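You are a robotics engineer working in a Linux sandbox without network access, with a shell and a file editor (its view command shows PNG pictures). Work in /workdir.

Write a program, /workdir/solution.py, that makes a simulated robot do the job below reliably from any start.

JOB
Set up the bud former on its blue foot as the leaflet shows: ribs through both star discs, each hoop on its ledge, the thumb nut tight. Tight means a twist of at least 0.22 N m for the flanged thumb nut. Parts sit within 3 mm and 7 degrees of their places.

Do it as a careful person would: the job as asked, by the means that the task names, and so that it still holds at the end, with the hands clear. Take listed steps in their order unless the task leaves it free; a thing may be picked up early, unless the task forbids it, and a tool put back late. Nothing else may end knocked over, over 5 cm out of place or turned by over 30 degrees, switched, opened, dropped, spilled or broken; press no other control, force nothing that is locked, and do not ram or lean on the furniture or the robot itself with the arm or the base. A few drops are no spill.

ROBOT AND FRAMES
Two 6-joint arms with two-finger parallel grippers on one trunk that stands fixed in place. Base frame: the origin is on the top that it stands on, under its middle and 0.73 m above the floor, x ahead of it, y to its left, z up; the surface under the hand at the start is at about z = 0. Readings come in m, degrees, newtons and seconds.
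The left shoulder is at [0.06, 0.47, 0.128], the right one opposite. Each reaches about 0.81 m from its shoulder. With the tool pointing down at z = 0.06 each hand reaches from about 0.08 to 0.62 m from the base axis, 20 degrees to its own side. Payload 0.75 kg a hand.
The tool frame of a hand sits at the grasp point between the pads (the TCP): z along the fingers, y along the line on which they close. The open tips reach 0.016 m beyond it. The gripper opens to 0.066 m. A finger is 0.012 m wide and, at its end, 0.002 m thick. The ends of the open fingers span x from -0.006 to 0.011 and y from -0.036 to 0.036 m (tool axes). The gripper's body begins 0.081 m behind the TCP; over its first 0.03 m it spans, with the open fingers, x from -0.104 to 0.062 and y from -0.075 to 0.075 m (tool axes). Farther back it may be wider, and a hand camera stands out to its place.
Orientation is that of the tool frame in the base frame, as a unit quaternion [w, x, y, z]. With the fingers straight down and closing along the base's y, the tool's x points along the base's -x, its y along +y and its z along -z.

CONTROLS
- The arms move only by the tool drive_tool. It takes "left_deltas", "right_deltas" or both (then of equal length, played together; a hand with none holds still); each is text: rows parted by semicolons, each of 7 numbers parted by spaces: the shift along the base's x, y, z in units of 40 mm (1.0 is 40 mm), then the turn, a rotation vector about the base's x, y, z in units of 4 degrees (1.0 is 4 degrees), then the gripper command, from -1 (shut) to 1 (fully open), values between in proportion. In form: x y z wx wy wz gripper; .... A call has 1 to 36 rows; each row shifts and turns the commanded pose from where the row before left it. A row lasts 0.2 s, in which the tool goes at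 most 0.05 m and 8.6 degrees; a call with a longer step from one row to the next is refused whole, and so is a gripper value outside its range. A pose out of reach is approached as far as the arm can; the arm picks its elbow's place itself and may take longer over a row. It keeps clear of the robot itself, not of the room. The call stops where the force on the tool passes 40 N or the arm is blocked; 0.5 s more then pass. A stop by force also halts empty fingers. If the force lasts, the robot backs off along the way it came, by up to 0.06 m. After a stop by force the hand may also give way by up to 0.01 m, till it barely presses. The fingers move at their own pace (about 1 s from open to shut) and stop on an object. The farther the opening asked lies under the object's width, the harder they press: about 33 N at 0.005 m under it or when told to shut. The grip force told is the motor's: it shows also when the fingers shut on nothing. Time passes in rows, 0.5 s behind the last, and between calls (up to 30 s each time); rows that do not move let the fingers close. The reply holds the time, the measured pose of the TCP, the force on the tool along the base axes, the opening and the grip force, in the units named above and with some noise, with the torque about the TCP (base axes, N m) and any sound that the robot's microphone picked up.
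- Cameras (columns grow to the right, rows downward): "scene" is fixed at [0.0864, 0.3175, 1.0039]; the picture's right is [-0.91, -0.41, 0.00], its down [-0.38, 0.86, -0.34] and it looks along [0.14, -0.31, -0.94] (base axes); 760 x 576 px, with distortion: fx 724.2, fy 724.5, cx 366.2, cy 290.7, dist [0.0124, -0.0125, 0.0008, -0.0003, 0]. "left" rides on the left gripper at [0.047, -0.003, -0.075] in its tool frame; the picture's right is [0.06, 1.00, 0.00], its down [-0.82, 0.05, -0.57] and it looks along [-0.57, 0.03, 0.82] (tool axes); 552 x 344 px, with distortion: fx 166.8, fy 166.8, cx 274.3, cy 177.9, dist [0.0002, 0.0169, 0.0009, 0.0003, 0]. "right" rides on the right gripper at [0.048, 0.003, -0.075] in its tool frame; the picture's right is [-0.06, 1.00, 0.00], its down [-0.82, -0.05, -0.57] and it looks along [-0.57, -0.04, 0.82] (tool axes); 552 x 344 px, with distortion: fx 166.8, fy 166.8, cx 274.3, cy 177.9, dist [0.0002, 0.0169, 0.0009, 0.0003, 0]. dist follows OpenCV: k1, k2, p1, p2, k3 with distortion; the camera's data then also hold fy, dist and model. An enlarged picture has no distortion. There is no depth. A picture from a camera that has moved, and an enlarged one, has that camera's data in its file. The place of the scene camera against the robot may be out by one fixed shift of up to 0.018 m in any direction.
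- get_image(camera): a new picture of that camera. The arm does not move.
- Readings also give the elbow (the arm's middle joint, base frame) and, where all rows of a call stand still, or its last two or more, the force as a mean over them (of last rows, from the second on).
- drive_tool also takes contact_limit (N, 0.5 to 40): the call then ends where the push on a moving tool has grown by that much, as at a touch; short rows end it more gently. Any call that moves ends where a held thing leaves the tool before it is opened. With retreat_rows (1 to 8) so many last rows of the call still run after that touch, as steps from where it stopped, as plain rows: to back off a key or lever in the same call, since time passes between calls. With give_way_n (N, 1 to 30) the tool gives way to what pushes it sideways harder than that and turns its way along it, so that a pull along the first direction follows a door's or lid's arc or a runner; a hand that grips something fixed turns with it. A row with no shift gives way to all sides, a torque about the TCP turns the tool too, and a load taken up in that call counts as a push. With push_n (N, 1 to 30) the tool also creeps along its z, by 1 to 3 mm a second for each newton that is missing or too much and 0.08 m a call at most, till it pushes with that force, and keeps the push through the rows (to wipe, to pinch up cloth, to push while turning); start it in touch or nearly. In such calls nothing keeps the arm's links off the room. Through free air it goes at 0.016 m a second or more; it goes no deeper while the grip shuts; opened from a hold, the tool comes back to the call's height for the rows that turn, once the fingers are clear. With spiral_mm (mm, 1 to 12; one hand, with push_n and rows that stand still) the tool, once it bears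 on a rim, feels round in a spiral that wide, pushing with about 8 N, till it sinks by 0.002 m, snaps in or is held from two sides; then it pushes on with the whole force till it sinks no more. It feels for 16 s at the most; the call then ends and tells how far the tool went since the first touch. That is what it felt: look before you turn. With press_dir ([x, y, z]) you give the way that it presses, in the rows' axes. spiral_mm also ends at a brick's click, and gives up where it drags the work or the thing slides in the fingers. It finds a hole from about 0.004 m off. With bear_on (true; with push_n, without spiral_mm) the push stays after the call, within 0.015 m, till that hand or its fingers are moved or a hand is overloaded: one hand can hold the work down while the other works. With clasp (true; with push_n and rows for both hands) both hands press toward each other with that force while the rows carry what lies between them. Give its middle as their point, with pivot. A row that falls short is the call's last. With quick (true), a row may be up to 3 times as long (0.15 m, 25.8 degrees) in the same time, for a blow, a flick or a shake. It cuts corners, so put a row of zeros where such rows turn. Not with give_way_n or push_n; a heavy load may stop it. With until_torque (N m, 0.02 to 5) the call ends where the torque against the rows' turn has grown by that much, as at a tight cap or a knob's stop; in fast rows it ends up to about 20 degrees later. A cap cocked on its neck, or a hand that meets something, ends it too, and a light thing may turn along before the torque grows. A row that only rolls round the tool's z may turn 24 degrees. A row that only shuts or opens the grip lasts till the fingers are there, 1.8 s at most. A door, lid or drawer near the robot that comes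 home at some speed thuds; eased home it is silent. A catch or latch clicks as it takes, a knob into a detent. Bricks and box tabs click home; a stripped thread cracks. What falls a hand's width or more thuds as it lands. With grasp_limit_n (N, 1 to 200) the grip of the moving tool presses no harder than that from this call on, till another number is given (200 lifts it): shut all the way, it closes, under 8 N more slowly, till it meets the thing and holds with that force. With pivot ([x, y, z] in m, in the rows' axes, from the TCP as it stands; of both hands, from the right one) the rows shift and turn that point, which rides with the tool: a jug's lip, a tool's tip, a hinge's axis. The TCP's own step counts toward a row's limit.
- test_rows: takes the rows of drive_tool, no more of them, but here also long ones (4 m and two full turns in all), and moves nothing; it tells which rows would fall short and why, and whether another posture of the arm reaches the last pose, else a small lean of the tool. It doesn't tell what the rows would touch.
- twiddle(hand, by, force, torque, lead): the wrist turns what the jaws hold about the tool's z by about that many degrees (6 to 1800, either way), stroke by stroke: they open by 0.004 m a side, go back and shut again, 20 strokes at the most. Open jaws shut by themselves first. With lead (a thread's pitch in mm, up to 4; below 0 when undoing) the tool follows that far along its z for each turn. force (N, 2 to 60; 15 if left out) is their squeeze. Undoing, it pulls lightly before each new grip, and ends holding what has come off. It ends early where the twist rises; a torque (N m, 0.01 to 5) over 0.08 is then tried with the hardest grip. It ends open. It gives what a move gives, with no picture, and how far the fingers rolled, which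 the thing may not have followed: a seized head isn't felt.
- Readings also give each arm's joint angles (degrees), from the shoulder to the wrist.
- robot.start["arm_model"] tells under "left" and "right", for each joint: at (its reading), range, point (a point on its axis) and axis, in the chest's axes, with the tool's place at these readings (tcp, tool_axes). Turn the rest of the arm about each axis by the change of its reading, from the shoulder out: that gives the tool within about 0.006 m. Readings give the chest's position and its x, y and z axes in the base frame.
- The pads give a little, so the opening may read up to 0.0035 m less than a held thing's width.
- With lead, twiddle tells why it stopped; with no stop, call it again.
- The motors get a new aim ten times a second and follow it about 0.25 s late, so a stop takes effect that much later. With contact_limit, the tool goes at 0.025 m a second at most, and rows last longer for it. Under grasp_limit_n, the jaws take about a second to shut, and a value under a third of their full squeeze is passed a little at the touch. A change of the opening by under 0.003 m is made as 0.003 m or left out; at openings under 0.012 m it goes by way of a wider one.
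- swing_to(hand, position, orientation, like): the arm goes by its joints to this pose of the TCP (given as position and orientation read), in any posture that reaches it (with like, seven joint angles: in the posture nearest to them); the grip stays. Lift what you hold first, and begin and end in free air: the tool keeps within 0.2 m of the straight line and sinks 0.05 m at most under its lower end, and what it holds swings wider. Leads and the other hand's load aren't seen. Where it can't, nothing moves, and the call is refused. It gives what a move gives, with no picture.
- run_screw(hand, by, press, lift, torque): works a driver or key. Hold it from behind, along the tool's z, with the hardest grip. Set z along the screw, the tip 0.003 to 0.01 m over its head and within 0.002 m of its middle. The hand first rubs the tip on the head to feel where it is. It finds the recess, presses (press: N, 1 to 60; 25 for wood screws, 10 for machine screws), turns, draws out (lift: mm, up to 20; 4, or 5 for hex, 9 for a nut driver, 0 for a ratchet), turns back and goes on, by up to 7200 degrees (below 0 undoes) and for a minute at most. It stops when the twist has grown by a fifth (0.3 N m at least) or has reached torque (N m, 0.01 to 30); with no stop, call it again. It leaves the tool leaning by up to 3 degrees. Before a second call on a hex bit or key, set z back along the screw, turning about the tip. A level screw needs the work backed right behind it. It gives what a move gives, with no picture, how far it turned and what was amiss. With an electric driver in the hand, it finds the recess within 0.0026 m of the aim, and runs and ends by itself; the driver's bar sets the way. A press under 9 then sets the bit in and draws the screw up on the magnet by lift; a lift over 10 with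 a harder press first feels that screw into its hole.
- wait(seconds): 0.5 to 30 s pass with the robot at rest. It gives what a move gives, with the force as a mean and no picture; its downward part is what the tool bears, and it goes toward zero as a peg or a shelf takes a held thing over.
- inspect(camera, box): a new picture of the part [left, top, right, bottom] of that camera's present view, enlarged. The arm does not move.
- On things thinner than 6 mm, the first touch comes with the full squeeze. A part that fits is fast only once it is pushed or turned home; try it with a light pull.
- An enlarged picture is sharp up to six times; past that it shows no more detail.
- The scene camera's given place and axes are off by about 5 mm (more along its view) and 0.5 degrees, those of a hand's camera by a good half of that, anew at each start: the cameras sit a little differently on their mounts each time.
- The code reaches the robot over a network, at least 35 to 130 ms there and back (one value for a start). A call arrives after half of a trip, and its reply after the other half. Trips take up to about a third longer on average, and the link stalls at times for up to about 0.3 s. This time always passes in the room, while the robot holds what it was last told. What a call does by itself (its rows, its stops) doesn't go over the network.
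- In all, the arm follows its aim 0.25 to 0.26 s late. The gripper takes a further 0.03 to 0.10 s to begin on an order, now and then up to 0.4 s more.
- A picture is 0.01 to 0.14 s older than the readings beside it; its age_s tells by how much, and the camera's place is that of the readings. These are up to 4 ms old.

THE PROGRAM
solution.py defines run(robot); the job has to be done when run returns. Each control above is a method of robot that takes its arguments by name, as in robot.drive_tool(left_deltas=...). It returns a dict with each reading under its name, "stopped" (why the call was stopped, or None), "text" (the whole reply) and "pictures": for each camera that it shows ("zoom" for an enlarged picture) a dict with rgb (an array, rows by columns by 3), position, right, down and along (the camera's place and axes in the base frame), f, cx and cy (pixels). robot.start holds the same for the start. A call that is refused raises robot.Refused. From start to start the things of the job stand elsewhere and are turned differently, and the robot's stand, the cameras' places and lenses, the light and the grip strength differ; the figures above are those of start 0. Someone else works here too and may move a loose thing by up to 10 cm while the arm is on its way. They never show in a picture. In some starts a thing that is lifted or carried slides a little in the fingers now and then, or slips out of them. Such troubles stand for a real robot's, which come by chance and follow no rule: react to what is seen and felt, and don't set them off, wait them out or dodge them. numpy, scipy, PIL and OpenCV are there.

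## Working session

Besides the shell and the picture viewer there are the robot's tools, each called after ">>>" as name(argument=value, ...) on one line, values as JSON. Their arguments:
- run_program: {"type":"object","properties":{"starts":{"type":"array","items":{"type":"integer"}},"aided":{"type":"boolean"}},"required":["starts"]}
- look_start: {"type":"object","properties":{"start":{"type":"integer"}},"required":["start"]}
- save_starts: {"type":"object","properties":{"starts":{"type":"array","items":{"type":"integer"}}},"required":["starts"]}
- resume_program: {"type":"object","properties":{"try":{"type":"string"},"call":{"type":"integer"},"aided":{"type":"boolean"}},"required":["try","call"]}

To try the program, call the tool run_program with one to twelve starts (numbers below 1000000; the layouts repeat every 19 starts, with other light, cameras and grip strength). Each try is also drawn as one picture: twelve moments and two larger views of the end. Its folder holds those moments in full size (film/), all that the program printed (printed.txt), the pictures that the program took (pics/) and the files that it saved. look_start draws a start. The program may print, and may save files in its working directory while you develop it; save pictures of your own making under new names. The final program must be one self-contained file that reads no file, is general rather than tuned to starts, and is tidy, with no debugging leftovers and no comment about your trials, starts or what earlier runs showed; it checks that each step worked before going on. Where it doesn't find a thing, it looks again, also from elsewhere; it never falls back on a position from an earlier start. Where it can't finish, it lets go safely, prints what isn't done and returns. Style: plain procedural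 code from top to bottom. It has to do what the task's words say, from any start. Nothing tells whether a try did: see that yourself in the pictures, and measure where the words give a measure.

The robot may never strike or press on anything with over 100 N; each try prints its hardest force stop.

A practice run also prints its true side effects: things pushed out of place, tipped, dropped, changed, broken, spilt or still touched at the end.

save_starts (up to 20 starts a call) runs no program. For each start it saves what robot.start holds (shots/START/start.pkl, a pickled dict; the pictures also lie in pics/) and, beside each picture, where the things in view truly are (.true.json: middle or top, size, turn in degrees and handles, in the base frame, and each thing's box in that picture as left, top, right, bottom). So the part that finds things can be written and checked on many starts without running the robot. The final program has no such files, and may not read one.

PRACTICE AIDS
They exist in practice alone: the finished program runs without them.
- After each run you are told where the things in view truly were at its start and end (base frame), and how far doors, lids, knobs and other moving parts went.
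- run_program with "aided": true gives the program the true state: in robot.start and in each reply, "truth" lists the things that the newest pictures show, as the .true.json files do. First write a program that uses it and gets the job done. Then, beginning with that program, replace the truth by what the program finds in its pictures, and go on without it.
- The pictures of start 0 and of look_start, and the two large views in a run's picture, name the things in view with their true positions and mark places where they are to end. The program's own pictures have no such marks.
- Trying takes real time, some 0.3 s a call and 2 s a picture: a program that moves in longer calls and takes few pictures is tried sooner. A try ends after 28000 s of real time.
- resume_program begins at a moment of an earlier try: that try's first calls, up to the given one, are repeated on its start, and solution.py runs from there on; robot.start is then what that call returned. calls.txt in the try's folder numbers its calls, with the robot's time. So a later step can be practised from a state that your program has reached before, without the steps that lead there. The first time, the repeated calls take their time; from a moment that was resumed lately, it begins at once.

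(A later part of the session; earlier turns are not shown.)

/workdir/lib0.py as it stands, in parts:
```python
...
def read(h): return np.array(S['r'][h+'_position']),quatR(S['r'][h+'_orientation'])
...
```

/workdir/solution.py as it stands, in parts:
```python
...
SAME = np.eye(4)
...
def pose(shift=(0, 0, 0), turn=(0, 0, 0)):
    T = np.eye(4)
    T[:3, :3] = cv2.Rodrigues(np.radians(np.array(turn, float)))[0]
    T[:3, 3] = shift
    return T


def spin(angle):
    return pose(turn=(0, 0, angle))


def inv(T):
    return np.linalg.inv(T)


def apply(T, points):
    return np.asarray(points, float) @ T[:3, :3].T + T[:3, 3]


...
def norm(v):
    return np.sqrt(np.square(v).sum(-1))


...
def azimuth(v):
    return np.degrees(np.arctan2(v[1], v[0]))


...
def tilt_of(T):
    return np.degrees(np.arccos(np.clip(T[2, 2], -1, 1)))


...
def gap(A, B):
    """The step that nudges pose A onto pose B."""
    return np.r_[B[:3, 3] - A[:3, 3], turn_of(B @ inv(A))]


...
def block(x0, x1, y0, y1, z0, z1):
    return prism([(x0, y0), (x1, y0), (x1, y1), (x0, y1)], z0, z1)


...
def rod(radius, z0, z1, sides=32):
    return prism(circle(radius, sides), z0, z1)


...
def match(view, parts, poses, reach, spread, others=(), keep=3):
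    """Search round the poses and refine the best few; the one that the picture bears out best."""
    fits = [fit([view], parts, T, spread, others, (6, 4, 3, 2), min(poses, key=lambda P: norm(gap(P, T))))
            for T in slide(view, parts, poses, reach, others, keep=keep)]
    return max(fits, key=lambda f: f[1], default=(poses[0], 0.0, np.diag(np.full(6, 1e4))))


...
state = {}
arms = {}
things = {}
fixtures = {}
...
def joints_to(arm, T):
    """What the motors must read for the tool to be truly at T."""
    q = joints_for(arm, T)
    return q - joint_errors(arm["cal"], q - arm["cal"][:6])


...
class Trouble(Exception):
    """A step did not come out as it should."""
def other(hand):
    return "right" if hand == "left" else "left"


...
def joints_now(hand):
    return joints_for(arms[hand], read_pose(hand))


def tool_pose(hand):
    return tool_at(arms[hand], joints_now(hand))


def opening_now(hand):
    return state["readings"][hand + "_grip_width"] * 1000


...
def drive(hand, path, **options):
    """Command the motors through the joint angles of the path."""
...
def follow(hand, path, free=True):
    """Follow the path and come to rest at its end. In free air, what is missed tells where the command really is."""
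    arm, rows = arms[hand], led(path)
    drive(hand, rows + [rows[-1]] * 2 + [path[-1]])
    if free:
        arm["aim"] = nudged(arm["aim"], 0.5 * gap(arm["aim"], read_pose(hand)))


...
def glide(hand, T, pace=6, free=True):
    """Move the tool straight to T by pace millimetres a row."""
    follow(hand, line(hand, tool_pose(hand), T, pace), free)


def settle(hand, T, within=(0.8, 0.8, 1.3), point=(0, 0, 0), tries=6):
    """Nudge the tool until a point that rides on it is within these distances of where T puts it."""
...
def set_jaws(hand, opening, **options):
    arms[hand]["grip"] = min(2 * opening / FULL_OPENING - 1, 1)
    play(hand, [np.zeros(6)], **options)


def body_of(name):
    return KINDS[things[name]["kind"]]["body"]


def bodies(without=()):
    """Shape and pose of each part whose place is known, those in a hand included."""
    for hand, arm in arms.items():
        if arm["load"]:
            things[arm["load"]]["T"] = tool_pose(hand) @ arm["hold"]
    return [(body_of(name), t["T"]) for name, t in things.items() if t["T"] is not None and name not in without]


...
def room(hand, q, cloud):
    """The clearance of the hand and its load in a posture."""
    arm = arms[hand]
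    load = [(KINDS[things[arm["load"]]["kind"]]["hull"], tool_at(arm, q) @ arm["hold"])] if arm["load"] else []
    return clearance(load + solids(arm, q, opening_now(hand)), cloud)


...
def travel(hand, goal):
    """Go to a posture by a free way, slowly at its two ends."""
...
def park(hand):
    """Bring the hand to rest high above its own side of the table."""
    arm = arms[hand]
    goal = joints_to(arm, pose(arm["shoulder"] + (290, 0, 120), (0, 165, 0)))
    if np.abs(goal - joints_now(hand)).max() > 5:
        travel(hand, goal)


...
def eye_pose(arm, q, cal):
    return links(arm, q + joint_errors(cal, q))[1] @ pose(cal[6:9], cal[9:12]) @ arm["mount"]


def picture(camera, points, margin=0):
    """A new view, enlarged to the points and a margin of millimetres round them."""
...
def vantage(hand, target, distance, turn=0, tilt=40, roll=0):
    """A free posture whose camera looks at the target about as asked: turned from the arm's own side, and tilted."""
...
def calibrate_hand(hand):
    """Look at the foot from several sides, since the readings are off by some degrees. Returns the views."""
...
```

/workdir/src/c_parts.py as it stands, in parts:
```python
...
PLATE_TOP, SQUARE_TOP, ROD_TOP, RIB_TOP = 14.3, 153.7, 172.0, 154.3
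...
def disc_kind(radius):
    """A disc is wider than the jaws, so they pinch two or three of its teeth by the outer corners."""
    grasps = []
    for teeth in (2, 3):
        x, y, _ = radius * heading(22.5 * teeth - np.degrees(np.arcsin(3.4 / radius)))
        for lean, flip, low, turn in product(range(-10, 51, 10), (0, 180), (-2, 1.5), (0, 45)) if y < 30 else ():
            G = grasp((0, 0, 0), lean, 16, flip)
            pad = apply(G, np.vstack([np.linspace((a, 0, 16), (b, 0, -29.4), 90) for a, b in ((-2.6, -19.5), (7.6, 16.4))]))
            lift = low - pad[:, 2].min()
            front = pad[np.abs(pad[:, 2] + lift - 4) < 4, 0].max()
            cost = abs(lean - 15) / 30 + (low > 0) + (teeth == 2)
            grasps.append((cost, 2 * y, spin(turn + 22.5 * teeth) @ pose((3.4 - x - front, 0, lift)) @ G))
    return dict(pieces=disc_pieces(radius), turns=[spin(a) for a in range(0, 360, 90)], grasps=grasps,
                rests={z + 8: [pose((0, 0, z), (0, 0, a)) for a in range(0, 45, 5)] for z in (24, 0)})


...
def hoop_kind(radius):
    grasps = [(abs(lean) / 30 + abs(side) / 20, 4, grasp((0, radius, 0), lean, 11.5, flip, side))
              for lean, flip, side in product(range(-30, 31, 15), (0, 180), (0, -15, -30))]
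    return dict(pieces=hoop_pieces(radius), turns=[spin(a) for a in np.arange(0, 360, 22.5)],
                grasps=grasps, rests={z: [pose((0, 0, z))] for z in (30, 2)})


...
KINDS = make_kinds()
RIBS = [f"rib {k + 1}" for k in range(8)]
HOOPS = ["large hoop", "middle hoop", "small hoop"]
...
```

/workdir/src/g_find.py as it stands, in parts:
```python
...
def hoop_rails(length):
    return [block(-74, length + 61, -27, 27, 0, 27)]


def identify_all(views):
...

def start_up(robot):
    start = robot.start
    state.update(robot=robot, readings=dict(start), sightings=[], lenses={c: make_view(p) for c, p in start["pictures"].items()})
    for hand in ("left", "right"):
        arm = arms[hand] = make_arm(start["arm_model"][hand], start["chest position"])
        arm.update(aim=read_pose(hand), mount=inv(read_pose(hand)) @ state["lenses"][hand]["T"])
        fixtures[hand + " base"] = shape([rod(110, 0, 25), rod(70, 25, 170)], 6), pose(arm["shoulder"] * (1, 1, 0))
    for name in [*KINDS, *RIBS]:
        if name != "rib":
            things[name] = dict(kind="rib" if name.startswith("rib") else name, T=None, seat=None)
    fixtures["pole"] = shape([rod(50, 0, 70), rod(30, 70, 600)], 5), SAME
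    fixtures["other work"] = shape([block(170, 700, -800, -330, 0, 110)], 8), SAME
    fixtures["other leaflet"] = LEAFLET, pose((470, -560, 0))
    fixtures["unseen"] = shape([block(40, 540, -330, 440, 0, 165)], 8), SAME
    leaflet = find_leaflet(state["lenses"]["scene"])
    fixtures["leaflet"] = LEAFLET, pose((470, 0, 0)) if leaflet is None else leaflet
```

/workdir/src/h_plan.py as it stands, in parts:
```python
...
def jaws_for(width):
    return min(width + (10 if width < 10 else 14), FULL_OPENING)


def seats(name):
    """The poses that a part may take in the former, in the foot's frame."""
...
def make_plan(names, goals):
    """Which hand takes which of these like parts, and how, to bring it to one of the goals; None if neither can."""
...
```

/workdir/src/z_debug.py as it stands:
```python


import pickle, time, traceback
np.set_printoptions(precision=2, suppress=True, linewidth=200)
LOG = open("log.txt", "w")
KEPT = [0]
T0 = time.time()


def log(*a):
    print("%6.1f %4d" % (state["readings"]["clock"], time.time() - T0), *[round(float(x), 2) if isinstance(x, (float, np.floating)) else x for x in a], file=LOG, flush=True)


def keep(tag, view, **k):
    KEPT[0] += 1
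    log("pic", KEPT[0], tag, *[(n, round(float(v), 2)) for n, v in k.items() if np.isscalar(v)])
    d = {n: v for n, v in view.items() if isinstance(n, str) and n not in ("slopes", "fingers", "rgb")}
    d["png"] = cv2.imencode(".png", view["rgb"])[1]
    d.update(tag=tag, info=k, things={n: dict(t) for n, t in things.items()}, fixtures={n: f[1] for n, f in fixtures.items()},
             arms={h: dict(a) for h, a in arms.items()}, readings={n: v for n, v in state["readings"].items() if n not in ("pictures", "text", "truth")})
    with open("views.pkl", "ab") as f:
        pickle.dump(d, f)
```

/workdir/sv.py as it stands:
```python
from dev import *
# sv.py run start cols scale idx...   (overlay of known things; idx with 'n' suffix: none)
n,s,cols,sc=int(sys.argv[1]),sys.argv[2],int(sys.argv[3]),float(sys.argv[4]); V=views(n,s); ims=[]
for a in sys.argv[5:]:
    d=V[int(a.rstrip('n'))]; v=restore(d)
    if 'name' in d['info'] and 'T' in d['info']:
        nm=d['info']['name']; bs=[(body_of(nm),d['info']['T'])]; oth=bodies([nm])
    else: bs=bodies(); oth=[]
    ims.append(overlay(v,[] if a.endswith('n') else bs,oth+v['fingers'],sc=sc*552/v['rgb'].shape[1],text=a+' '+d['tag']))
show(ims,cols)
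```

View /workdir/v/a.png

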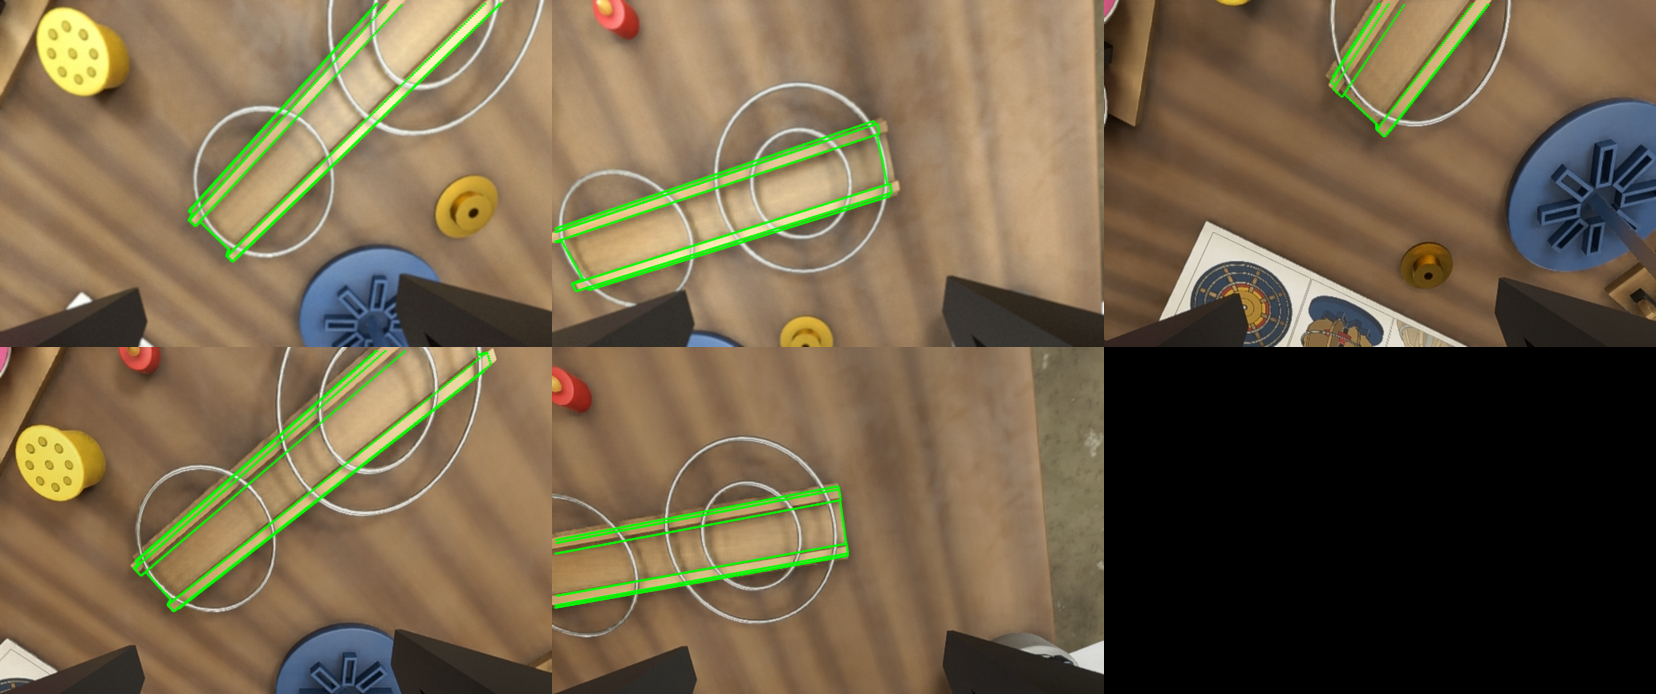

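```bash
cd /workdir && python3 - <<'E'
p='src/g_find.py'; s=open(p).read()
s=s.replace("return [block(-74, length + 61, -27, 27, 0, 27)]","return [block(-78, length + 68, y0, y1, 0, top) for y0, y1, top in ((-30, 30, 12), (-26, -17, 27.5), (17, 26, 27.5))]")
s=s.replace('''def start_up(robot):''','''def survey_views(hand, places):
    views = []
    for place in places:
        try:
            travel(hand, vantage(hand, place, 380, 0, 10))
        except Trouble:
            continue
        views.append(picture(hand, [place], 150))
        keep("survey", views[-1])
    return views


def survey_places(hand, shift=0):
    """A round over the hand's half of the table."""
    rows = (-20, -200) if hand == "right" else (150, 350)
    return [np.array([x + shift, y + shift, 0.0]) for y, order in zip(rows, (1, -1)) for x in (130, 300, 450)[::order]]


def survey():
    """Calibrate both hands on the foot, and find all the parts."""
    things["foot"]["T"], views = pose((320, 0, 0)), []
    for hand in arms:
        park(hand)
    for hand in ("right", "left"):
        views += [(hand, view) for view in calibrate_hand(hand)[:0] + survey_views(hand, survey_places(hand))]
        park(hand)
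    for hand, view in views:
        view["T"] = eye_pose(arms[hand], view["q"], arms[hand]["cal"])
    del fixtures["unseen"]
    identify_all([view for _, view in views])


def start_up(robot):''')
open(p,'w').write(s)
p='src/c_parts.py'; s=open(p).read()
s=s.replace("product(range(-30, 31, 15), (0, 180), (0, -15, -30))]","product(range(-30, 31, 15), (0, 180), (0, -15, -24, -33))]")
s=s.replace("turns=[spin(a) for a in np.arange(0, 360, 22.5)]","turns=[spin(a) for a in range(0, 360, 10)]")
s=s.replace("pose((3.4 - x - front, 0, lift))","pose((2.8 - x - front, 0, lift))")
open(p,'w').write(s)
E
cat > src/i_act.py <<'E'


# ---------------------------------------------------------------- taking and setting parts

def outline_points(name, T):
    return apply(T, KINDS[things[name]["kind"]]["hull"]["corners"])


def sight(hand, name, T, doubt, spread):
    """Look for a part within doubt millimetres of the pose T. Returns its pose and how well the picture shows it."""
    view = picture(hand, outline_points(name, T), doubt + 6)
    reach = doubt * view["f"][0] / max(apply(inv(view["T"]), apply(T, body_of(name)["middle"]))[2], 40)
    T, share, _ = match(view, [(body_of(name), SAME)], [T], min(reach, 90), spread, bodies([name]))
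    keep("sight", view, name=name, T=T, share=share)
    return T, share


def part_pose(hand):
    return tool_pose(hand) @ arms[hand]["hold"]


def check_hold(hand, doubt=6):
    """Measure how the part sits in the fingers."""
    arm = arms[hand]
    axes = np.kron(np.eye(2), tool_pose(hand)[:3, :3])
    T, share = sight(hand, arm["load"], part_pose(hand), doubt, axes @ np.diag(np.square([3, 1, 3, 1.5, 4, 1.5])) @ axes.T)
    log("hold", share, gap(arm["hold"], inv(tool_pose(hand)) @ T), opening_now(hand))
    if share > 0.4:
        arm["hold"] = inv(tool_pose(hand)) @ T
    return share


def pick(plan):
    hand, name, G = plan["hand"], plan["name"], plan["turn"] @ plan["grasp"]
    arm, thing = arms[hand], things[name]
    park(other(hand))
    set_jaws(hand, jaws_for(plan["width"]))
    travel(hand, joints_to(arm, thing["T"] @ G @ pose((0, 0, -50))))
    for back, doubt in ((18, 10), (0, 3)):
        T, share = sight(hand, name, thing["T"], doubt, (doubt, doubt, doubt / 2, 0.7, 0.7, 2))
        log("see", name, share, gap(thing["T"], T))
        if share < 0.45:
            raise Trouble(f"the {name} is not where it was")
        thing["T"] = T
        glide(hand, T @ G @ pose((0, 0, -back)), 4)
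        settle(hand, T @ G @ pose((0, 0, -back)))
    log("at grasp", gap(tool_pose(hand), thing["T"] @ G))
    set_jaws(hand, 0)
    log("shut", opening_now(hand), state["readings"][hand + "_finger_force"], gap(tool_pose(hand), thing["T"] @ G))
    if not plan["width"] - 4.5 < opening_now(hand) < plan["width"] + 3 or opening_now(hand) < 1:
        raise Trouble(f"the fingers missed the {name}")
    hold = inv(tool_pose(hand)) @ thing["T"]
    hold[1, 3] = inv(G)[1, 3]
    arm.update(load=name, hold=hold)
    glide(hand, pose((0, 0, 32)) @ tool_pose(hand), 4, False)
    check_hold(hand)


def carry(hand, T, pace=4, free=True):
    """Bring the held part straight to the pose T."""
    glide(hand, T @ inv(arms[hand]["hold"]), pace, free)


def feed(hand, goal, way, sway, stride=8, short=2.0):
    """Push the held part along the way to the goal. Where it catches, sway it ever wider under a light push."""
    arm, sizes = arms[hand], [1, 1.6, 2.3, 3, 3.8, 4.6]
    grip = inv(arm["hold"])
    for _ in range(30):
        left = (goal[:3, 3] - part_pose(hand)[:3, 3]) @ way
        if left < short:
            return
        aim = pose(-way * max(left - stride, 0)) @ goal
        carry(hand, aim, 3, False)
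        lag = (aim[:3, 3] - part_pose(hand)[:3, 3]) @ way
        log("feed", left, lag, gap(part_pose(hand), aim), np.array(state["readings"][hand + "_contact_force"]))
        if lag > max(short, 0.4 * min(left, stride)):
            if not sizes:
                break
            aim, size = pose(way * (7 - lag)) @ aim, sizes.pop(0)
            t = np.linspace(0, 4 * np.pi, 21)
            swing = np.stack([np.cos(t), np.sin(t), 0 * t, np.sin(t / 2), 0 * t, np.sin(t / 2)], 1) * np.clip(4 - np.abs(t / np.pi * 2 - 4), 0, 1)[:, None]
            follow(hand, [joints_now(hand)] + [joints_to(arm, aim @ pose(s[:3], s[3:]) @ grip) for s in size * swing * sway], False)
            log("swayed", size, gap(part_pose(hand), aim), np.array(state["readings"][hand + "_contact_force"]))
    raise Trouble(f"the {arm['load']} does not go in")


def assembly():
    """The foot and the parts on it, in the foot's frame."""
    return [(body_of("foot"), SAME)] + [(body_of(n), t["seat"]) for n, t in things.items() if t["seat"] is not None]


def sight_foot(hand, F, points, doubt=2):
    """Where this hand's camera sees the foot and the parts on it from here."""
    view = picture(hand, apply(F, points), 10)
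    loose = bodies(["foot"] + [n for n, t in things.items() if t["seat"] is not None])
    T, share, _ = match(view, assembly(), [F], 25, (doubt, doubt, doubt, 0.4, 0.4, 0.5), loose)
    log("foot", share, gap(F, T))
    keep("foot", view, name="foot", T=T, share=share)
    return T if share > 0.4 else F


def release(hand, width):
    arm = arms[hand]
    drive(hand, [joints_now(hand)])
    things[arm["load"]]["T"], arm["load"] = part_pose(hand), None
    set_jaws(hand, jaws_for(width))
    glide(hand, tool_pose(hand) @ pose((0, 0, -45)), 4, False)


def thread_on(plan):
    """Put the held sleeve or disc over the rod's tip and on down the square."""
    hand, seat, F = plan["hand"], plan["seat"], things["foot"]["T"]
    arm = arms[hand]

    def at(z):
        return F @ pose((0, 0, z - seat[2, 3])) @ seat

    travel(hand, joints_to(arm, at(ROD_TOP + 14) @ inv(arm["hold"])))
    check_hold(hand)
    F = sight_foot(hand, F, rod(20, 90, ROD_TOP))
    carry(hand, at(ROD_TOP + 5))
    settle(hand, at(ROD_TOP + 5) @ inv(arm["hold"]), point=arm["hold"][:3, 3])
    F = sight_foot(hand, F, rod(20, 90, ROD_TOP), 1)
    sway = np.array([1, 1, 0, 0, 0, 1.2 if "disc" in plan["name"] else 0])
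    feed(hand, at(SQUARE_TOP - 10), -Z, sway)
    feed(hand, at(seat[2, 3] + plan["drop"] + 1), -Z, sway, 22)
    release(hand, plan["width"])
    return F


def slot_in(plan):
    """Slide the held rib sideways into both discs' slots, and then down into its socket."""
    hand, seat, F = plan["hand"], plan["seat"], things["foot"]["T"]
    arm = arms[hand]
    travel(hand, joints_to(arm, F @ seat @ pose((32, 0, 18)) @ inv(arm["hold"])))
    check_hold(hand)
    F = sight_foot(hand, F, rod(50, 14, 120))
    ready = F @ seat @ pose((26, 0, 18))
    carry(hand, ready)
    settle(hand, ready @ inv(arm["hold"]), point=apply(arm["hold"], (20, 0, 40)))
    feed(hand, F @ seat @ pose((0, 0, 18)), -(F @ seat)[:3, 0], np.array([0, 1, 0, 1, 0, 0]))
    feed(hand, F @ seat @ pose((0, 0, 0.5)), -Z, np.array([1, 1, 0, 0, 0, 0]))
    release(hand, plan["width"])
    return F


def lower_on(plan):
    """Lower the held hoop over the ribs onto its ledge."""
    hand, seat, F = plan["hand"], plan["seat"], things["foot"]["T"]
    arm = arms[hand]
    travel(hand, joints_to(arm, F @ pose((0, 0, ROD_TOP + 14 - seat[2, 3])) @ seat @ inv(arm["hold"])))
    check_hold(hand)
    F = sight_foot(hand, F, rod(50, 70, ROD_TOP))
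    carry(hand, F @ pose((0, 0, 22)) @ seat)
    settle(hand, F @ pose((0, 0, 22)) @ seat @ inv(arm["hold"]), point=arm["hold"][:3, 3])
    feed(hand, F @ pose((0, 0, 0.5)) @ seat, -Z, np.array([1, 1, 0, 0, 0, 0]))
    release(hand, plan["width"])
    return F


def install(names, goals):
    plan = make_plan(names, goals)
    if plan is None:
        raise Trouble(f"no hand can set the {names[0]}")
    name, hand = plan["name"], plan["hand"]
    log("PLAN", name, hand, plan["cost"], plan["width"], "lean", 180 - tilt_of(plan["grasp"]), "drop", plan["drop"], azimuth(plan["seat"][:3, 0]))
    pick(plan)
    F = (slot_in if name in RIBS else lower_on if name in HOOPS else thread_on)(plan)
    T, share = sight(hand, name, F @ plan["seat"], 4, (2, 2, 3, 2, 2, 3))
    log("SET", name, share, gap(F @ plan["seat"], T))
    things[name].update(seat=plan["seat"], T=things["foot"]["T"] @ plan["seat"])


def hardest_socket(name):
    """Of the free sockets, the one that points farthest away from the arms; it needs the most room."""
    F = things["foot"]["T"]
    return max(seats(name), key=lambda S: min(norm(apply(F @ S, (70, 0, 0)) - arm["shoulder"]) for arm in arms.values()))
E
cat >> src/z_debug.py <<'E'


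class Counting:
    def __init__(self, robot, calls=0):
        self._r, self.calls = robot, calls

    def __getattr__(self, name):
        f = getattr(self._r, name)
        if name in ("start", "Refused"):
            return f

        def call(**k):
            self.calls += 1
            return f(**k)
        return call


def checkpoint(tag):
    import zlib
    log("CHECKPOINT", tag, state["robot"].calls)
    lenses = {c: {k: (np.zeros_like(v) if k == "rgb" else v) for k, v in l.items() if isinstance(k, str) and k != "slopes"} for c, l in state["lenses"].items()}
    st = {k: v for k, v in state.items() if k not in ("robot", "lenses", "readings")}
    st.update(lenses=lenses, readings={n: v for n, v in state["readings"].items() if n not in ("pictures", "text", "truth")})
    open("state_%d.pkl" % state["robot"].calls, "wb").write(zlib.compress(pickle.dumps(dict(state=st, arms=arms, things=things, fixtures=fixtures, calls=state["robot"].calls))))


def begin(robot):
    """True if resumed from a checkpoint"""
    if "RESUME" in globals():
        import base64, zlib
        d = pickle.loads(zlib.decompress(base64.b64decode(RESUME)))
        state.update(d["state"], robot=Counting(robot, d["calls"])); arms.update(d["arms"]); things.update(d["things"]); fixtures.update(d["fixtures"])
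        return True
    start_up(Counting(robot))
    return False
E
cat > build.sh <<'E'
#!/bin/bash
# build.sh [exp.py] [state file]
cd /workdir; cat src/[a-y]_*.py src/z_debug.py ${1:-exp.py} > solution.py
if [ -n "$2" ]; then echo "RESUME = '$(base64 -w0 $2)'" >> solution.py; fi
python3 -m py_compile solution.py
E
cat > exp.py <<'E'


def run(robot):
    try:
        if not begin(robot):
            survey()
            log([n for n, t in things.items() if t["T"] is None])
        for name in ["short sleeve", "wide disc", "long sleeve", "narrow disc"]:
            if things[name]["seat"] is None:
                checkpoint(name)
                install([name], seats(name))
        while names := [r for r in RIBS if things[r]["seat"] is None]:
            checkpoint("rib")
            install(names, [hardest_socket(names[0])])
        for name in HOOPS:
            if things[name]["seat"] is None:
                checkpoint(name)
                install([name], seats(name))
        checkpoint("nut")
    except Exception:
        log(traceback.format_exc()); print(traceback.format_exc()[-150:])
        for hand in arms:
            keep("end", picture(hand, [tool_pose(hand)[:3, 3]], 80))
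        keep("end", picture("scene", [things["foot"]["T"][:3, 3] + 80 * Z], 120))
E
./build.sh
```

```text
(no output)
```

>>> run_program(starts=[0,2,8])

```text
start 0: the program ran to its end; ended at 197 s after 62 calls; force stops 0; side effects: none; picture: runs/012_start0/film.png
truly, at the start (base frame, m): plywood rib middle [0.228, 0.115, 0.082], turned -93.0 degrees; plywood rib middle [0.264, 0.113, 0.082], turned -93.0 degrees; plywood rib middle [0.3, 0.112, 0.082], turned -93.0 degrees; plywood rib middle [0.336, 0.11, 0.082], turned -93.0 degrees; plywood rib middle [0.372, 0.108, 0.082], turned -93.0 degrees; plywood rib middle [0.408, 0.107, 0.082], turned -93.0 degrees; plywood rib middle [0.444, 0.105, 0.082], turned -93.0 degrees; plywood rib middle [0.48, 0.103, 0.082], turned -93.0 degrees; short sleeve middle [0.127, 0.013, 0.018], turned 45.0 degrees; wide star disc middle [0.259, 0.253, 0.028], turned -162.0 degrees; long sleeve middle [0.144, 0.294, 0.026], turned -108.0 degrees; narrow star disc middle [0.454, 0.316, 0.028], turned -162.0 degrees; large former hoop middle [0.192, -0.232, 0.03], turned 176.0 degrees; middle former hoop middle [0.35, -0.244, 0.03], turned 176.0 degrees; small former hoop middle [0.192, -0.232, 0.03], turned 176.0 degrees; flanged thumb nut middle [0.458, 0.016, 0.01], turned 96.0 degrees
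truly, at the end (base frame, m): plywood rib middle [0.228, 0.115, 0.082], turned -93.0 degrees; plywood rib middle [0.264, 0.113, 0.082], turned -93.0 degrees; plywood rib middle [0.3, 0.112, 0.082], turned -93.0 degrees; plywood rib middle [0.336, 0.11, 0.082], turned -93.0 degrees; plywood rib middle [0.372, 0.108, 0.082], turned -93.0 degrees; plywood rib middle [0.408, 0.107, 0.082], turned -93.0 degrees; plywood rib middle [0.444, 0.105, 0.082], turned -93.0 degrees; plywood rib middle [0.48, 0.103, 0.082], turned -93.0 degrees; short sleeve middle [0.127, 0.013, 0.018], turned 45.0 degrees; wide star disc middle [0.259, 0.253, 0.028], turned -162.0 degrees; long sleeve middle [0.144, 0.294, 0.026], turned -108.0 degrees; narrow star disc middle [0.454, 0.316, 0.028], turned -162.0 degrees; large former hoop middle [0.192, -0.232, 0.03], turned 176.0 degrees; middle former hoop middle [0.35, -0.244, 0.03], turned 176.0 degrees; small former hoop middle [0.192, -0.232, 0.03], turned 176.0 degrees; flanged thumb nut middle [0.458, 0.016, 0.01], turned 96.0 degrees
n, v in k.items() if np.isscalar(v)])
                                         ~~~~~^^^
ValueError: could not convert string to float: 'short sleeve'

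start 2: the program ran to its end; ended at 195 s after 62 calls; force stops 0; side effects: none; picture: runs/012_start2/film.png
truly, at the start (base frame, m): plywood rib middle [0.129, 0.134, 0.082], turned -92.0 degrees; plywood rib middle [0.165, 0.133, 0.082], turned -92.0 degrees; plywood rib middle [0.201, 0.132, 0.082], turned -92.0 degrees; plywood rib middle [0.237, 0.131, 0.082], turned -92.0 degrees; plywood rib middle [0.273, 0.13, 0.082], turned -92.0 degrees; plywood rib middle [0.309, 0.129, 0.082], turned -92.0 degrees; plywood rib middle [0.345, 0.128, 0.082], turned -92.0 degrees; plywood rib middle [0.381, 0.127, 0.082], turned -92.0 degrees; short sleeve middle [0.233, 0.332, 0.018], turned -118.0 degrees; wide star disc middle [0.278, 0.245, 0.028], turned -179.0 degrees; long sleeve middle [0.453, 0.047, 0.026], turned 33.0 degrees; narrow star disc middle [0.483, 0.25, 0.028], turned -179.0 degrees; large former hoop middle [0.284, -0.223, 0.03], turned 176.0 degrees; middle former hoop middle [0.441, -0.233, 0.03], turned 176.0 degrees; small former hoop middle [0.284, -0.223, 0.03], turned 176.0 degrees; flanged thumb nut middle [0.454, -0.048, 0.01], turned -89.0 degrees
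truly, at the end (base frame, m): plywood rib middle [0.129, 0.134, 0.082], turned -92.0 degrees; plywood rib middle [0.165, 0.133, 0.082], turned -92.0 degrees; plywood rib middle [0.201, 0.132, 0.082], turned -92.0 degrees; plywood rib middle [0.237, 0.131, 0.082], turned -92.0 degrees; plywood rib middle [0.273, 0.13, 0.082], turned -92.0 degrees; plywood rib middle [0.309, 0.129, 0.082], turned -92.0 degrees; plywood rib middle [0.345, 0.128, 0.082], turned -92.0 degrees; plywood rib middle [0.381, 0.127, 0.082], turned -92.0 degrees; short sleeve middle [0.233, 0.332, 0.018], turned -118.0 degrees; wide star disc middle [0.278, 0.245, 0.028], turned -179.0 degrees; long sleeve middle [0.453, 0.047, 0.026], turned 33.0 degrees; narrow star disc middle [0.483, 0.25, 0.028], turned -179.0 degrees; large former hoop middle [0.284, -0.223, 0.03], turned 176.0 degrees; middle former hoop middle [0.441, -0.233, 0.03], turned 176.0 degrees; small former hoop middle [0.284, -0.223, 0.03], turned 176.0 degrees; flanged thumb nut middle [0.454, -0.048, 0.01], turned -89.0 degrees
n, v in k.items() if np.isscalar(v)])
                                         ~~~~~^^^
ValueError: could not convert string to float: 'short sleeve'

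start 8: the program ran to its end; ended at 195 s after 63 calls; force stops 0; side effects: none; picture: runs/012_start8/film.png
truly, at the start (base frame, m): plywood rib middle [0.159, 0.105, 0.082], turned -90.0 degrees; plywood rib middle [0.195, 0.105, 0.082], turned -90.0 degrees; plywood rib middle [0.231, 0.106, 0.082], turned -90.0 degrees; plywood rib middle [0.267, 0.106, 0.082], turned -90.0 degrees; plywood rib middle [0.303, 0.106, 0.082], turned -90.0 degrees; plywood rib middle [0.339, 0.106, 0.082], turned -90.0 degrees; plywood rib middle [0.375, 0.106, 0.082], turned -90.0 degrees; plywood rib middle [0.411, 0.106, 0.082], turned -90.0 degrees; short sleeve middle [0.149, 0.255, 0.018], turned 105.0 degrees; wide star disc middle [0.238, 0.252, 0.028], turned 177.0 degrees; long sleeve middle [0.321, 0.324, 0.026], turned 136.0 degrees; narrow star disc middle [0.443, 0.243, 0.028], turned 177.0 degrees; large former hoop middle [0.239, -0.212, 0.03], turned 171.0 degrees; middle former hoop middle [0.395, -0.236, 0.03], turned 171.0 degrees; small former hoop middle [0.239, -0.212, 0.03], turned 171.0 degrees; flanged thumb nut middle [0.101, -0.003, 0.01], turned -76.0 degrees
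truly, at the end (base frame, m): plywood rib middle [0.159, 0.105, 0.082], turned -90.0 degrees; plywood rib middle [0.195, 0.105, 0.082], turned -90.0 degrees; plywood rib middle [0.231, 0.106, 0.082], turned -90.0 degrees; plywood rib middle [0.267, 0.106, 0.082], turned -90.0 degrees; plywood rib middle [0.303, 0.106, 0.082], turned -90.0 degrees; plywood rib middle [0.339, 0.106, 0.082], turned -90.0 degrees; plywood rib middle [0.375, 0.106, 0.082], turned -90.0 degrees; plywood rib middle [0.411, 0.106, 0.082], turned -90.0 degrees; wide star disc middle [0.238, 0.252, 0.028], turned 177.0 degrees; long sleeve middle [0.321, 0.324, 0.026], turned 136.0 degrees; narrow star disc middle [0.443, 0.243, 0.028], turned 177.0 degrees; large former hoop middle [0.239, -0.212, 0.03], turned 171.0 degrees; middle former hoop middle [0.395, -0.236, 0.03], turned 171.0 degrees; small former hoop middle [0.239, -0.212, 0.03], turned 171.0 degrees; flanged thumb nut middle [0.101, -0.003, 0.01], turned -76.0 degrees; pink petal middle [0.382, -0.495, 0.057], turned 0.0 degrees
n, v in k.items() if np.isscalar(v)])
                                         ~~~~~^^^
ValueError: could not convert string to float: 'short sleeve'
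```

```bash
cd /workdir && sed -i 's/for n, v in k.items() if np.isscalar(v)\]/for n, v in k.items() if isinstance(v, float)], k.get("name", "")/; s/\*\[(n, round(float(v), 2)) for/*[v for/' src/z_debug.py && cat > dry.py <<'E'
# dry.py statefile : run solution.py's run() on a kinematic mock from a checkpoint, pictures faked
import sys,os,base64,pickle,zlib,numpy as np
st=os.path.abspath(sys.argv[1]); os.makedirs('/tmp/dry',exist_ok=True); src=open('/workdir/solution.py').read(); os.chdir('/tmp/dry')
for f in os.listdir('.'): os.remove(f)
g={}; exec(compile(src,'solution.py','exec'),g); g['RESUME']=base64.b64encode(open(st,'rb').read())
from scipy.spatial.transform import Rotation
class M:
    Refused=RuntimeError
    def __init__(s): s.r=dict(pickle.loads(zlib.decompress(open(st,'rb').read()))['state']['readings']); s.r['stopped']=None
    def drive_tool(s,**k):
        for h in('left','right'):
            for row in k[h+'_deltas'].split(';') if h+'_deltas' in k else ():
                v=np.array(row.split(),float); assert np.linalg.norm(v[:3])*40<=50 and np.linalg.norm(v[3:6])*4<=8.6,row
                s.r[h+'_grip_width']=max((v[6]+1)*0.033,g.get('WIDTH',0)/1000); s.r['clock']+=0.2
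            if h+'_deltas' in k:
                T=g['arms'][h]['aim']; q=Rotation.from_matrix(T[:3,:3]).as_quat(); s.r[h+'_orientation']=[q[3],*q[:3]]; s.r[h+'_position']=T[:3,3]/1000
        s.r['clock']+=0.6
        return dict(s.r)
    def twiddle(s,**k): return dict(s.r,text='it stopped as the twist rose')
    def wait(s,**k): return dict(s.r)
    def inspect(s,camera,box):
        T=g['read_pose'](camera)@g['arms'][camera]['mount'] if camera!='scene' else g['state']['lenses']['scene']['T']
        return dict(pictures=dict(zoom=dict(rgb=np.zeros((34,55,3),np.uint8),position=T[:3,3]/1000,right=T[:3,0],down=T[:3,1],along=T[:3,2],f=17,cx=27,cy=17)))
g['match']=lambda view,parts,poses,*a,**k:(poses[0],0.9,np.eye(6))
g['fit']=lambda view,parts,T,*a,**k:(T,0.9,np.eye(6))
jf=g['jaws_for']
def jaws_for(w): g['WIDTH']=w; return jf(w)
g['jaws_for']=jaws_for
g['run'](M())
print(os.popen("grep -E 'PLAN|Trouble|Error|line ' /tmp/dry/log.txt | cut -c1-150").read())
E
./build.sh; ls runs/012_start0/*.pkl; tail -n 2 runs/012_start0/calls.txt | cut -c1-200; grep CHECK runs/012_start0/log.txt; sed -n 55,58p runs/012_start0/calls.txt | cut -c1-100; time python3 dry.py runs/012_start0/state_*.pkl
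```

```text
runs/012_start0/state_56.pkl
runs/012_start0/views.pkl
61 197.3 s inspect
62 197.4 s inspect
 157.7  295 CHECKPOINT short sleeve 56
55 152.4 s inspect
56 157.7 s drive_tool
57 188.9 s drive_tool
58 196.7 s drive_tool
~~~^^^^^^^^^^^^
  File "solution.py", line 664, in route
    raise Trouble(f"no free way for the {hand} hand")
Trouble: no free way for the left hand

 157.7    9 PLAN short sleeve right 2.31 24 lean 50.0 drop 16 0.0
 212.7   14 PLAN wide disc left 2.19 54.39 lean 30.0 drop 0 -90.0
  File "solution.py", line 1300, in run
  File "solution.py", line 1223, in install
  File "solution.py", line 1173, in thread_on
  File "solution.py", line 669, in travel
  File "solution.py", line 664, in route
    raise Trouble(f"no free way for the {hand} hand")
Trouble: no free way for the left hand

real	0m17.626s
user	0m17.913s
sys	0m0.080s
```

```bash
cd /workdir && python3 - <<'E'
p='src/i_act.py'; s=open(p).read()
s=s.replace('''plan["name"], plan["turn"] @ plan["grasp"]
    arm, thing = arms[hand], things[name]
''','''plan["name"], plan["grasp"]
    arm, thing = arms[hand], things[name]
    thing["T"] = thing["T"] @ plan["turn"]
''')
open(p,'w').write(s)
E
./build.sh; time python3 dry.py runs/012_start0/state_*.pkl
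```

```text
~~^^^^^^^^^^^^
  File "solution.py", line 664, in route
    raise Trouble(f"no free way for the {hand} hand")
Trouble: no free way for the right hand

 157.7    9 PLAN short sleeve right 2.31 24 lean 50.0 drop 16 0.0
 214.7   13 PLAN wide disc left 2.19 54.39 lean 30.0 drop 0 -90.0
 274.1   25 PLAN long sleeve left 0.95 24 lean 30.0 drop 0 -90.0
 323.9   27 PLAN narrow disc left 0.66 58.05 lean 20.0 drop 0 180.0
 368.9   28 PLAN rib 6 left 4.52 6 lean 30.0 drop 0 0.0
 408.9   30 PLAN rib 3 left 2.87 6 lean 20.0 drop 0 45.0
 453.1   36 PLAN rib 4 left 2.57 6 lean 20.0 drop 0 90.0
 501.7   39 PLAN rib 1 right 1.53 6 lean 30.0 drop 0 -45.0
 551.9   41 PLAN rib 2 left 1.57 6 lean 20.0 drop 0 135.0
 601.3   43 PLAN rib 5 left 2.06 6 lean 20.0 drop 0 180.0
 643.1   44 PLAN rib 8 right 2.62 6 lean 50.0 drop 0 -90.0
 690.9   46 PLAN rib 7 right 5.89 6 lean 60.0 drop 0 -135.0
  File "solution.py", line 1304, in run
  File "solution.py", line 1224, in install
  File "solution.py", line 1191, in slot_in
  File "solution.py", line 669, in travel
  File "solution.py", line 664, in route
    raise Trouble(f"no free way for the {hand} hand")
Trouble: no free way for the right hand

real	0m52.418s
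user	0m52.678s
sys	0m0.136s
```

```bash
cd /workdir && ./build.sh exp.py runs/012_start0/state_56.pkl; ls -la solution.py
```

```text
-rw-r--r-- 1 agent agent 307981 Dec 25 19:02 solution.py
```

>>> resume_program(try="012_start0", call=56)

```text
start 0: the program ran to its end; ended at 267 s after 46 calls; force stops 0; side effects: former short is still touched; picture: runs/013_start0/film.png
truly, at the start (base frame, m): plywood rib middle [0.228, 0.115, 0.082], turned -93.0 degrees; plywood rib middle [0.264, 0.113, 0.082], turned -93.0 degrees; plywood rib middle [0.3, 0.112, 0.082], turned -93.0 degrees; plywood rib middle [0.336, 0.11, 0.082], turned -93.0 degrees; plywood rib middle [0.372, 0.108, 0.082], turned -93.0 degrees; plywood rib middle [0.408, 0.107, 0.082], turned -93.0 degrees; plywood rib middle [0.444, 0.105, 0.082], turned -93.0 degrees; plywood rib middle [0.48, 0.103, 0.082], turned -93.0 degrees; short sleeve middle [0.127, 0.013, 0.018], turned 45.0 degrees; wide star disc middle [0.259, 0.253, 0.028], turned -162.0 degrees; long sleeve middle [0.144, 0.294, 0.026], turned -108.0 degrees; narrow star disc middle [0.454, 0.316, 0.028], turned -162.0 degrees; large former hoop middle [0.192, -0.232, 0.03], turned 176.0 degrees; middle former hoop middle [0.35, -0.244, 0.03], turned 176.0 degrees; small former hoop middle [0.192, -0.232, 0.03], turned 176.0 degrees; flanged thumb nut middle [0.458, 0.016, 0.01], turned 96.0 degrees
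truly, at the end (base frame, m): plywood rib middle [0.228, 0.115, 0.082], turned -93.0 degrees; plywood rib middle [0.264, 0.113, 0.082], turned -93.0 degrees; plywood rib middle [0.3, 0.112, 0.082], turned -93.0 degrees; plywood rib middle [0.336, 0.11, 0.082], turned -93.0 degrees; plywood rib middle [0.372, 0.108, 0.082], turned -93.0 degrees; plywood rib middle [0.408, 0.107, 0.082], turned -93.0 degrees; plywood rib middle [0.444, 0.105, 0.082], turned -93.0 degrees; plywood rib middle [0.48, 0.103, 0.082], turned -93.0 degrees; short sleeve middle [0.318, -0.031, 0.166], turned -78.0 degrees; wide star disc middle [0.259, 0.253, 0.028], turned -162.0 degrees; long sleeve middle [0.144, 0.294, 0.026], turned -108.0 degrees; narrow star disc middle [0.454, 0.316, 0.028], turned -162.0 degrees; large former hoop middle [0.192, -0.232, 0.03], turned 176.0 degrees; middle former hoop middle [0.35, -0.244, 0.03], turned 176.0 degrees; small former hoop middle [0.192, -0.232, 0.03], turned 176.0 degrees; flanged thumb nut middle [0.458, 0.016, 0.01], turned 96.0 degrees
^
  File "solution.py", line 1140, in feed
    raise Trouble(f"the {arm['load']} does not go in")
<run_path>.Trouble: the short sleeve does not go in
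```

```bash
cd /workdir && head -42 runs/013_start0/log.txt | cut -c1-150; python3 sv.py 13 0 3 1 1 2 3 4 5 6 7n 8 9n
```

```text
 157.7  135 CHECKPOINT short sleeve 56
 157.7  145 PLAN short sleeve right 2.31 24 lean 50.0 drop 16 0.0
 176.1  160 pic 1 sight 1.0 short sleeve
 176.1  160 see short sleeve 1.0 [ 0.61  0.87  1.49  0.7   0.06 -0.84]
 183.8  168 pic 2 sight 0.99 short sleeve
 183.8  168 see short sleeve 0.99 [-0.11 -0.15  0.18  0.06  0.04 -0.38]
 194.9  178 at grasp [-0.92  0.46  0.68 -0.25 -0.23 -0.22]
 196.1  180 shut 22.7 33.3 [-0.92  0.46  0.58 -0.25 -0.23 -0.22]
 199.1  185 pic 3 sight 0.94 short sleeve
 199.1  185 hold 0.94 [ 0.13  0.3   0.37 -0.08  0.36 -0.07] 22.7
 209.7  204 pic 4 sight 0.92 short sleeve
 209.7  204 hold 0.92 [-0.75  0.73  1.06  0.44 -0.06  0.18] 22.4
 209.7  208 foot 0.87 [-1.77 -0.86  1.36 -0.32 -0.05  0.19]
 209.7  208 pic 5 foot 0.87 foot
 221.1  226 foot 0.9 [-0.85 -0.36 -0.16 -0.   -0.1   0.08]
 221.1  226 pic 6 foot 0.9 foot
 223.3  229 feed 34.37 3.67 [-0.81 -0.26 -3.67 -0.3  -0.08 -0.24] [-0.4 -0.5 -2.2]
 228.7  237 swayed 1 [ 0.31  1.31 -3.57 -0.26 -0.09 -0.12] [1.1 3.9 1.7]
 230.5  239 feed 26.61 4.98 [-0.29  0.77 -4.98 -0.36  0.04 -0.2 ] [-0.1 -7.4 -3. ]
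 236.0  246 swayed 1.6 [ 0.37  1.12 -3.53 -0.31 -0.12  0.19] [1.4 5.7 1.5]
 237.8  250 feed 20.12 4.5 [-0.07  1.35 -4.5  -0.37  0.11  0.  ] [-0.5 -1.4 -2.7]
 243.2  258 swayed 2.3 [ 0.42  0.93 -2.21 -0.16 -0.    0.07] [1.7 9.3 1.1]
 245.0  260 feed 11.83 3.88 [-1.02  2.03 -3.88 -0.31  0.18  0.08] [-0.1 -4.2 -3.7]
 250.5  268 swayed 3 [-1.14  2.04 -6.12 -0.57  0.31  0.07] [3.  5.7 0. ]
 252.3  272 feed 6.83 5.4 [-0.71  0.62 -5.4  -0.63  0.31  0.16] [1.8 9.5 2.5]
 257.7  280 swayed 3.8 [-0.91  0.69 -6.59 -0.68  0.3   0.26] [-0.2 -2.  -1.3]
 259.3  283 feed 5.0 4.96 [-0.75  0.43 -4.96 -0.42  0.16  0.01] [ 1.9  0.3 -1. ]
 264.8  291 swayed 4.6 [-0.85  0.18 -5.59 -0.73  0.19  0.36] [ 1.5  2.8 -0.4]
 266.4  294 feed 3.56 3.64 [-0.84  0.38 -3.64 -0.32  0.16  0.06] [ 1.  -3.3 -3.5]
 266.4  294 Traceback (most recent call last):
  File "solution.py", line 1301, in run
    install([name], seats(name))
    ~~~~~~~^^^^^^^^^^^^^^^^^^^^^
  File "solution.py", line 1224, in install
    F = (slot_in if name in RIBS else lower_on if name in HOOPS else thread_on)(plan)
  File "solution.py", line 1181, in thread_on
    feed(hand, at(SQUARE_TOP - 10), -Z, sway)
    ~~~~^^^^^^^^^^^^^^^^^^^^^^^^^^^^^^^^^^^^^
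  File "solution.py", line 1140, in feed
    raise Trouble(f"the {arm['load']} does not go in")
<run_path>.Trouble: the short sleeve does not go in
```

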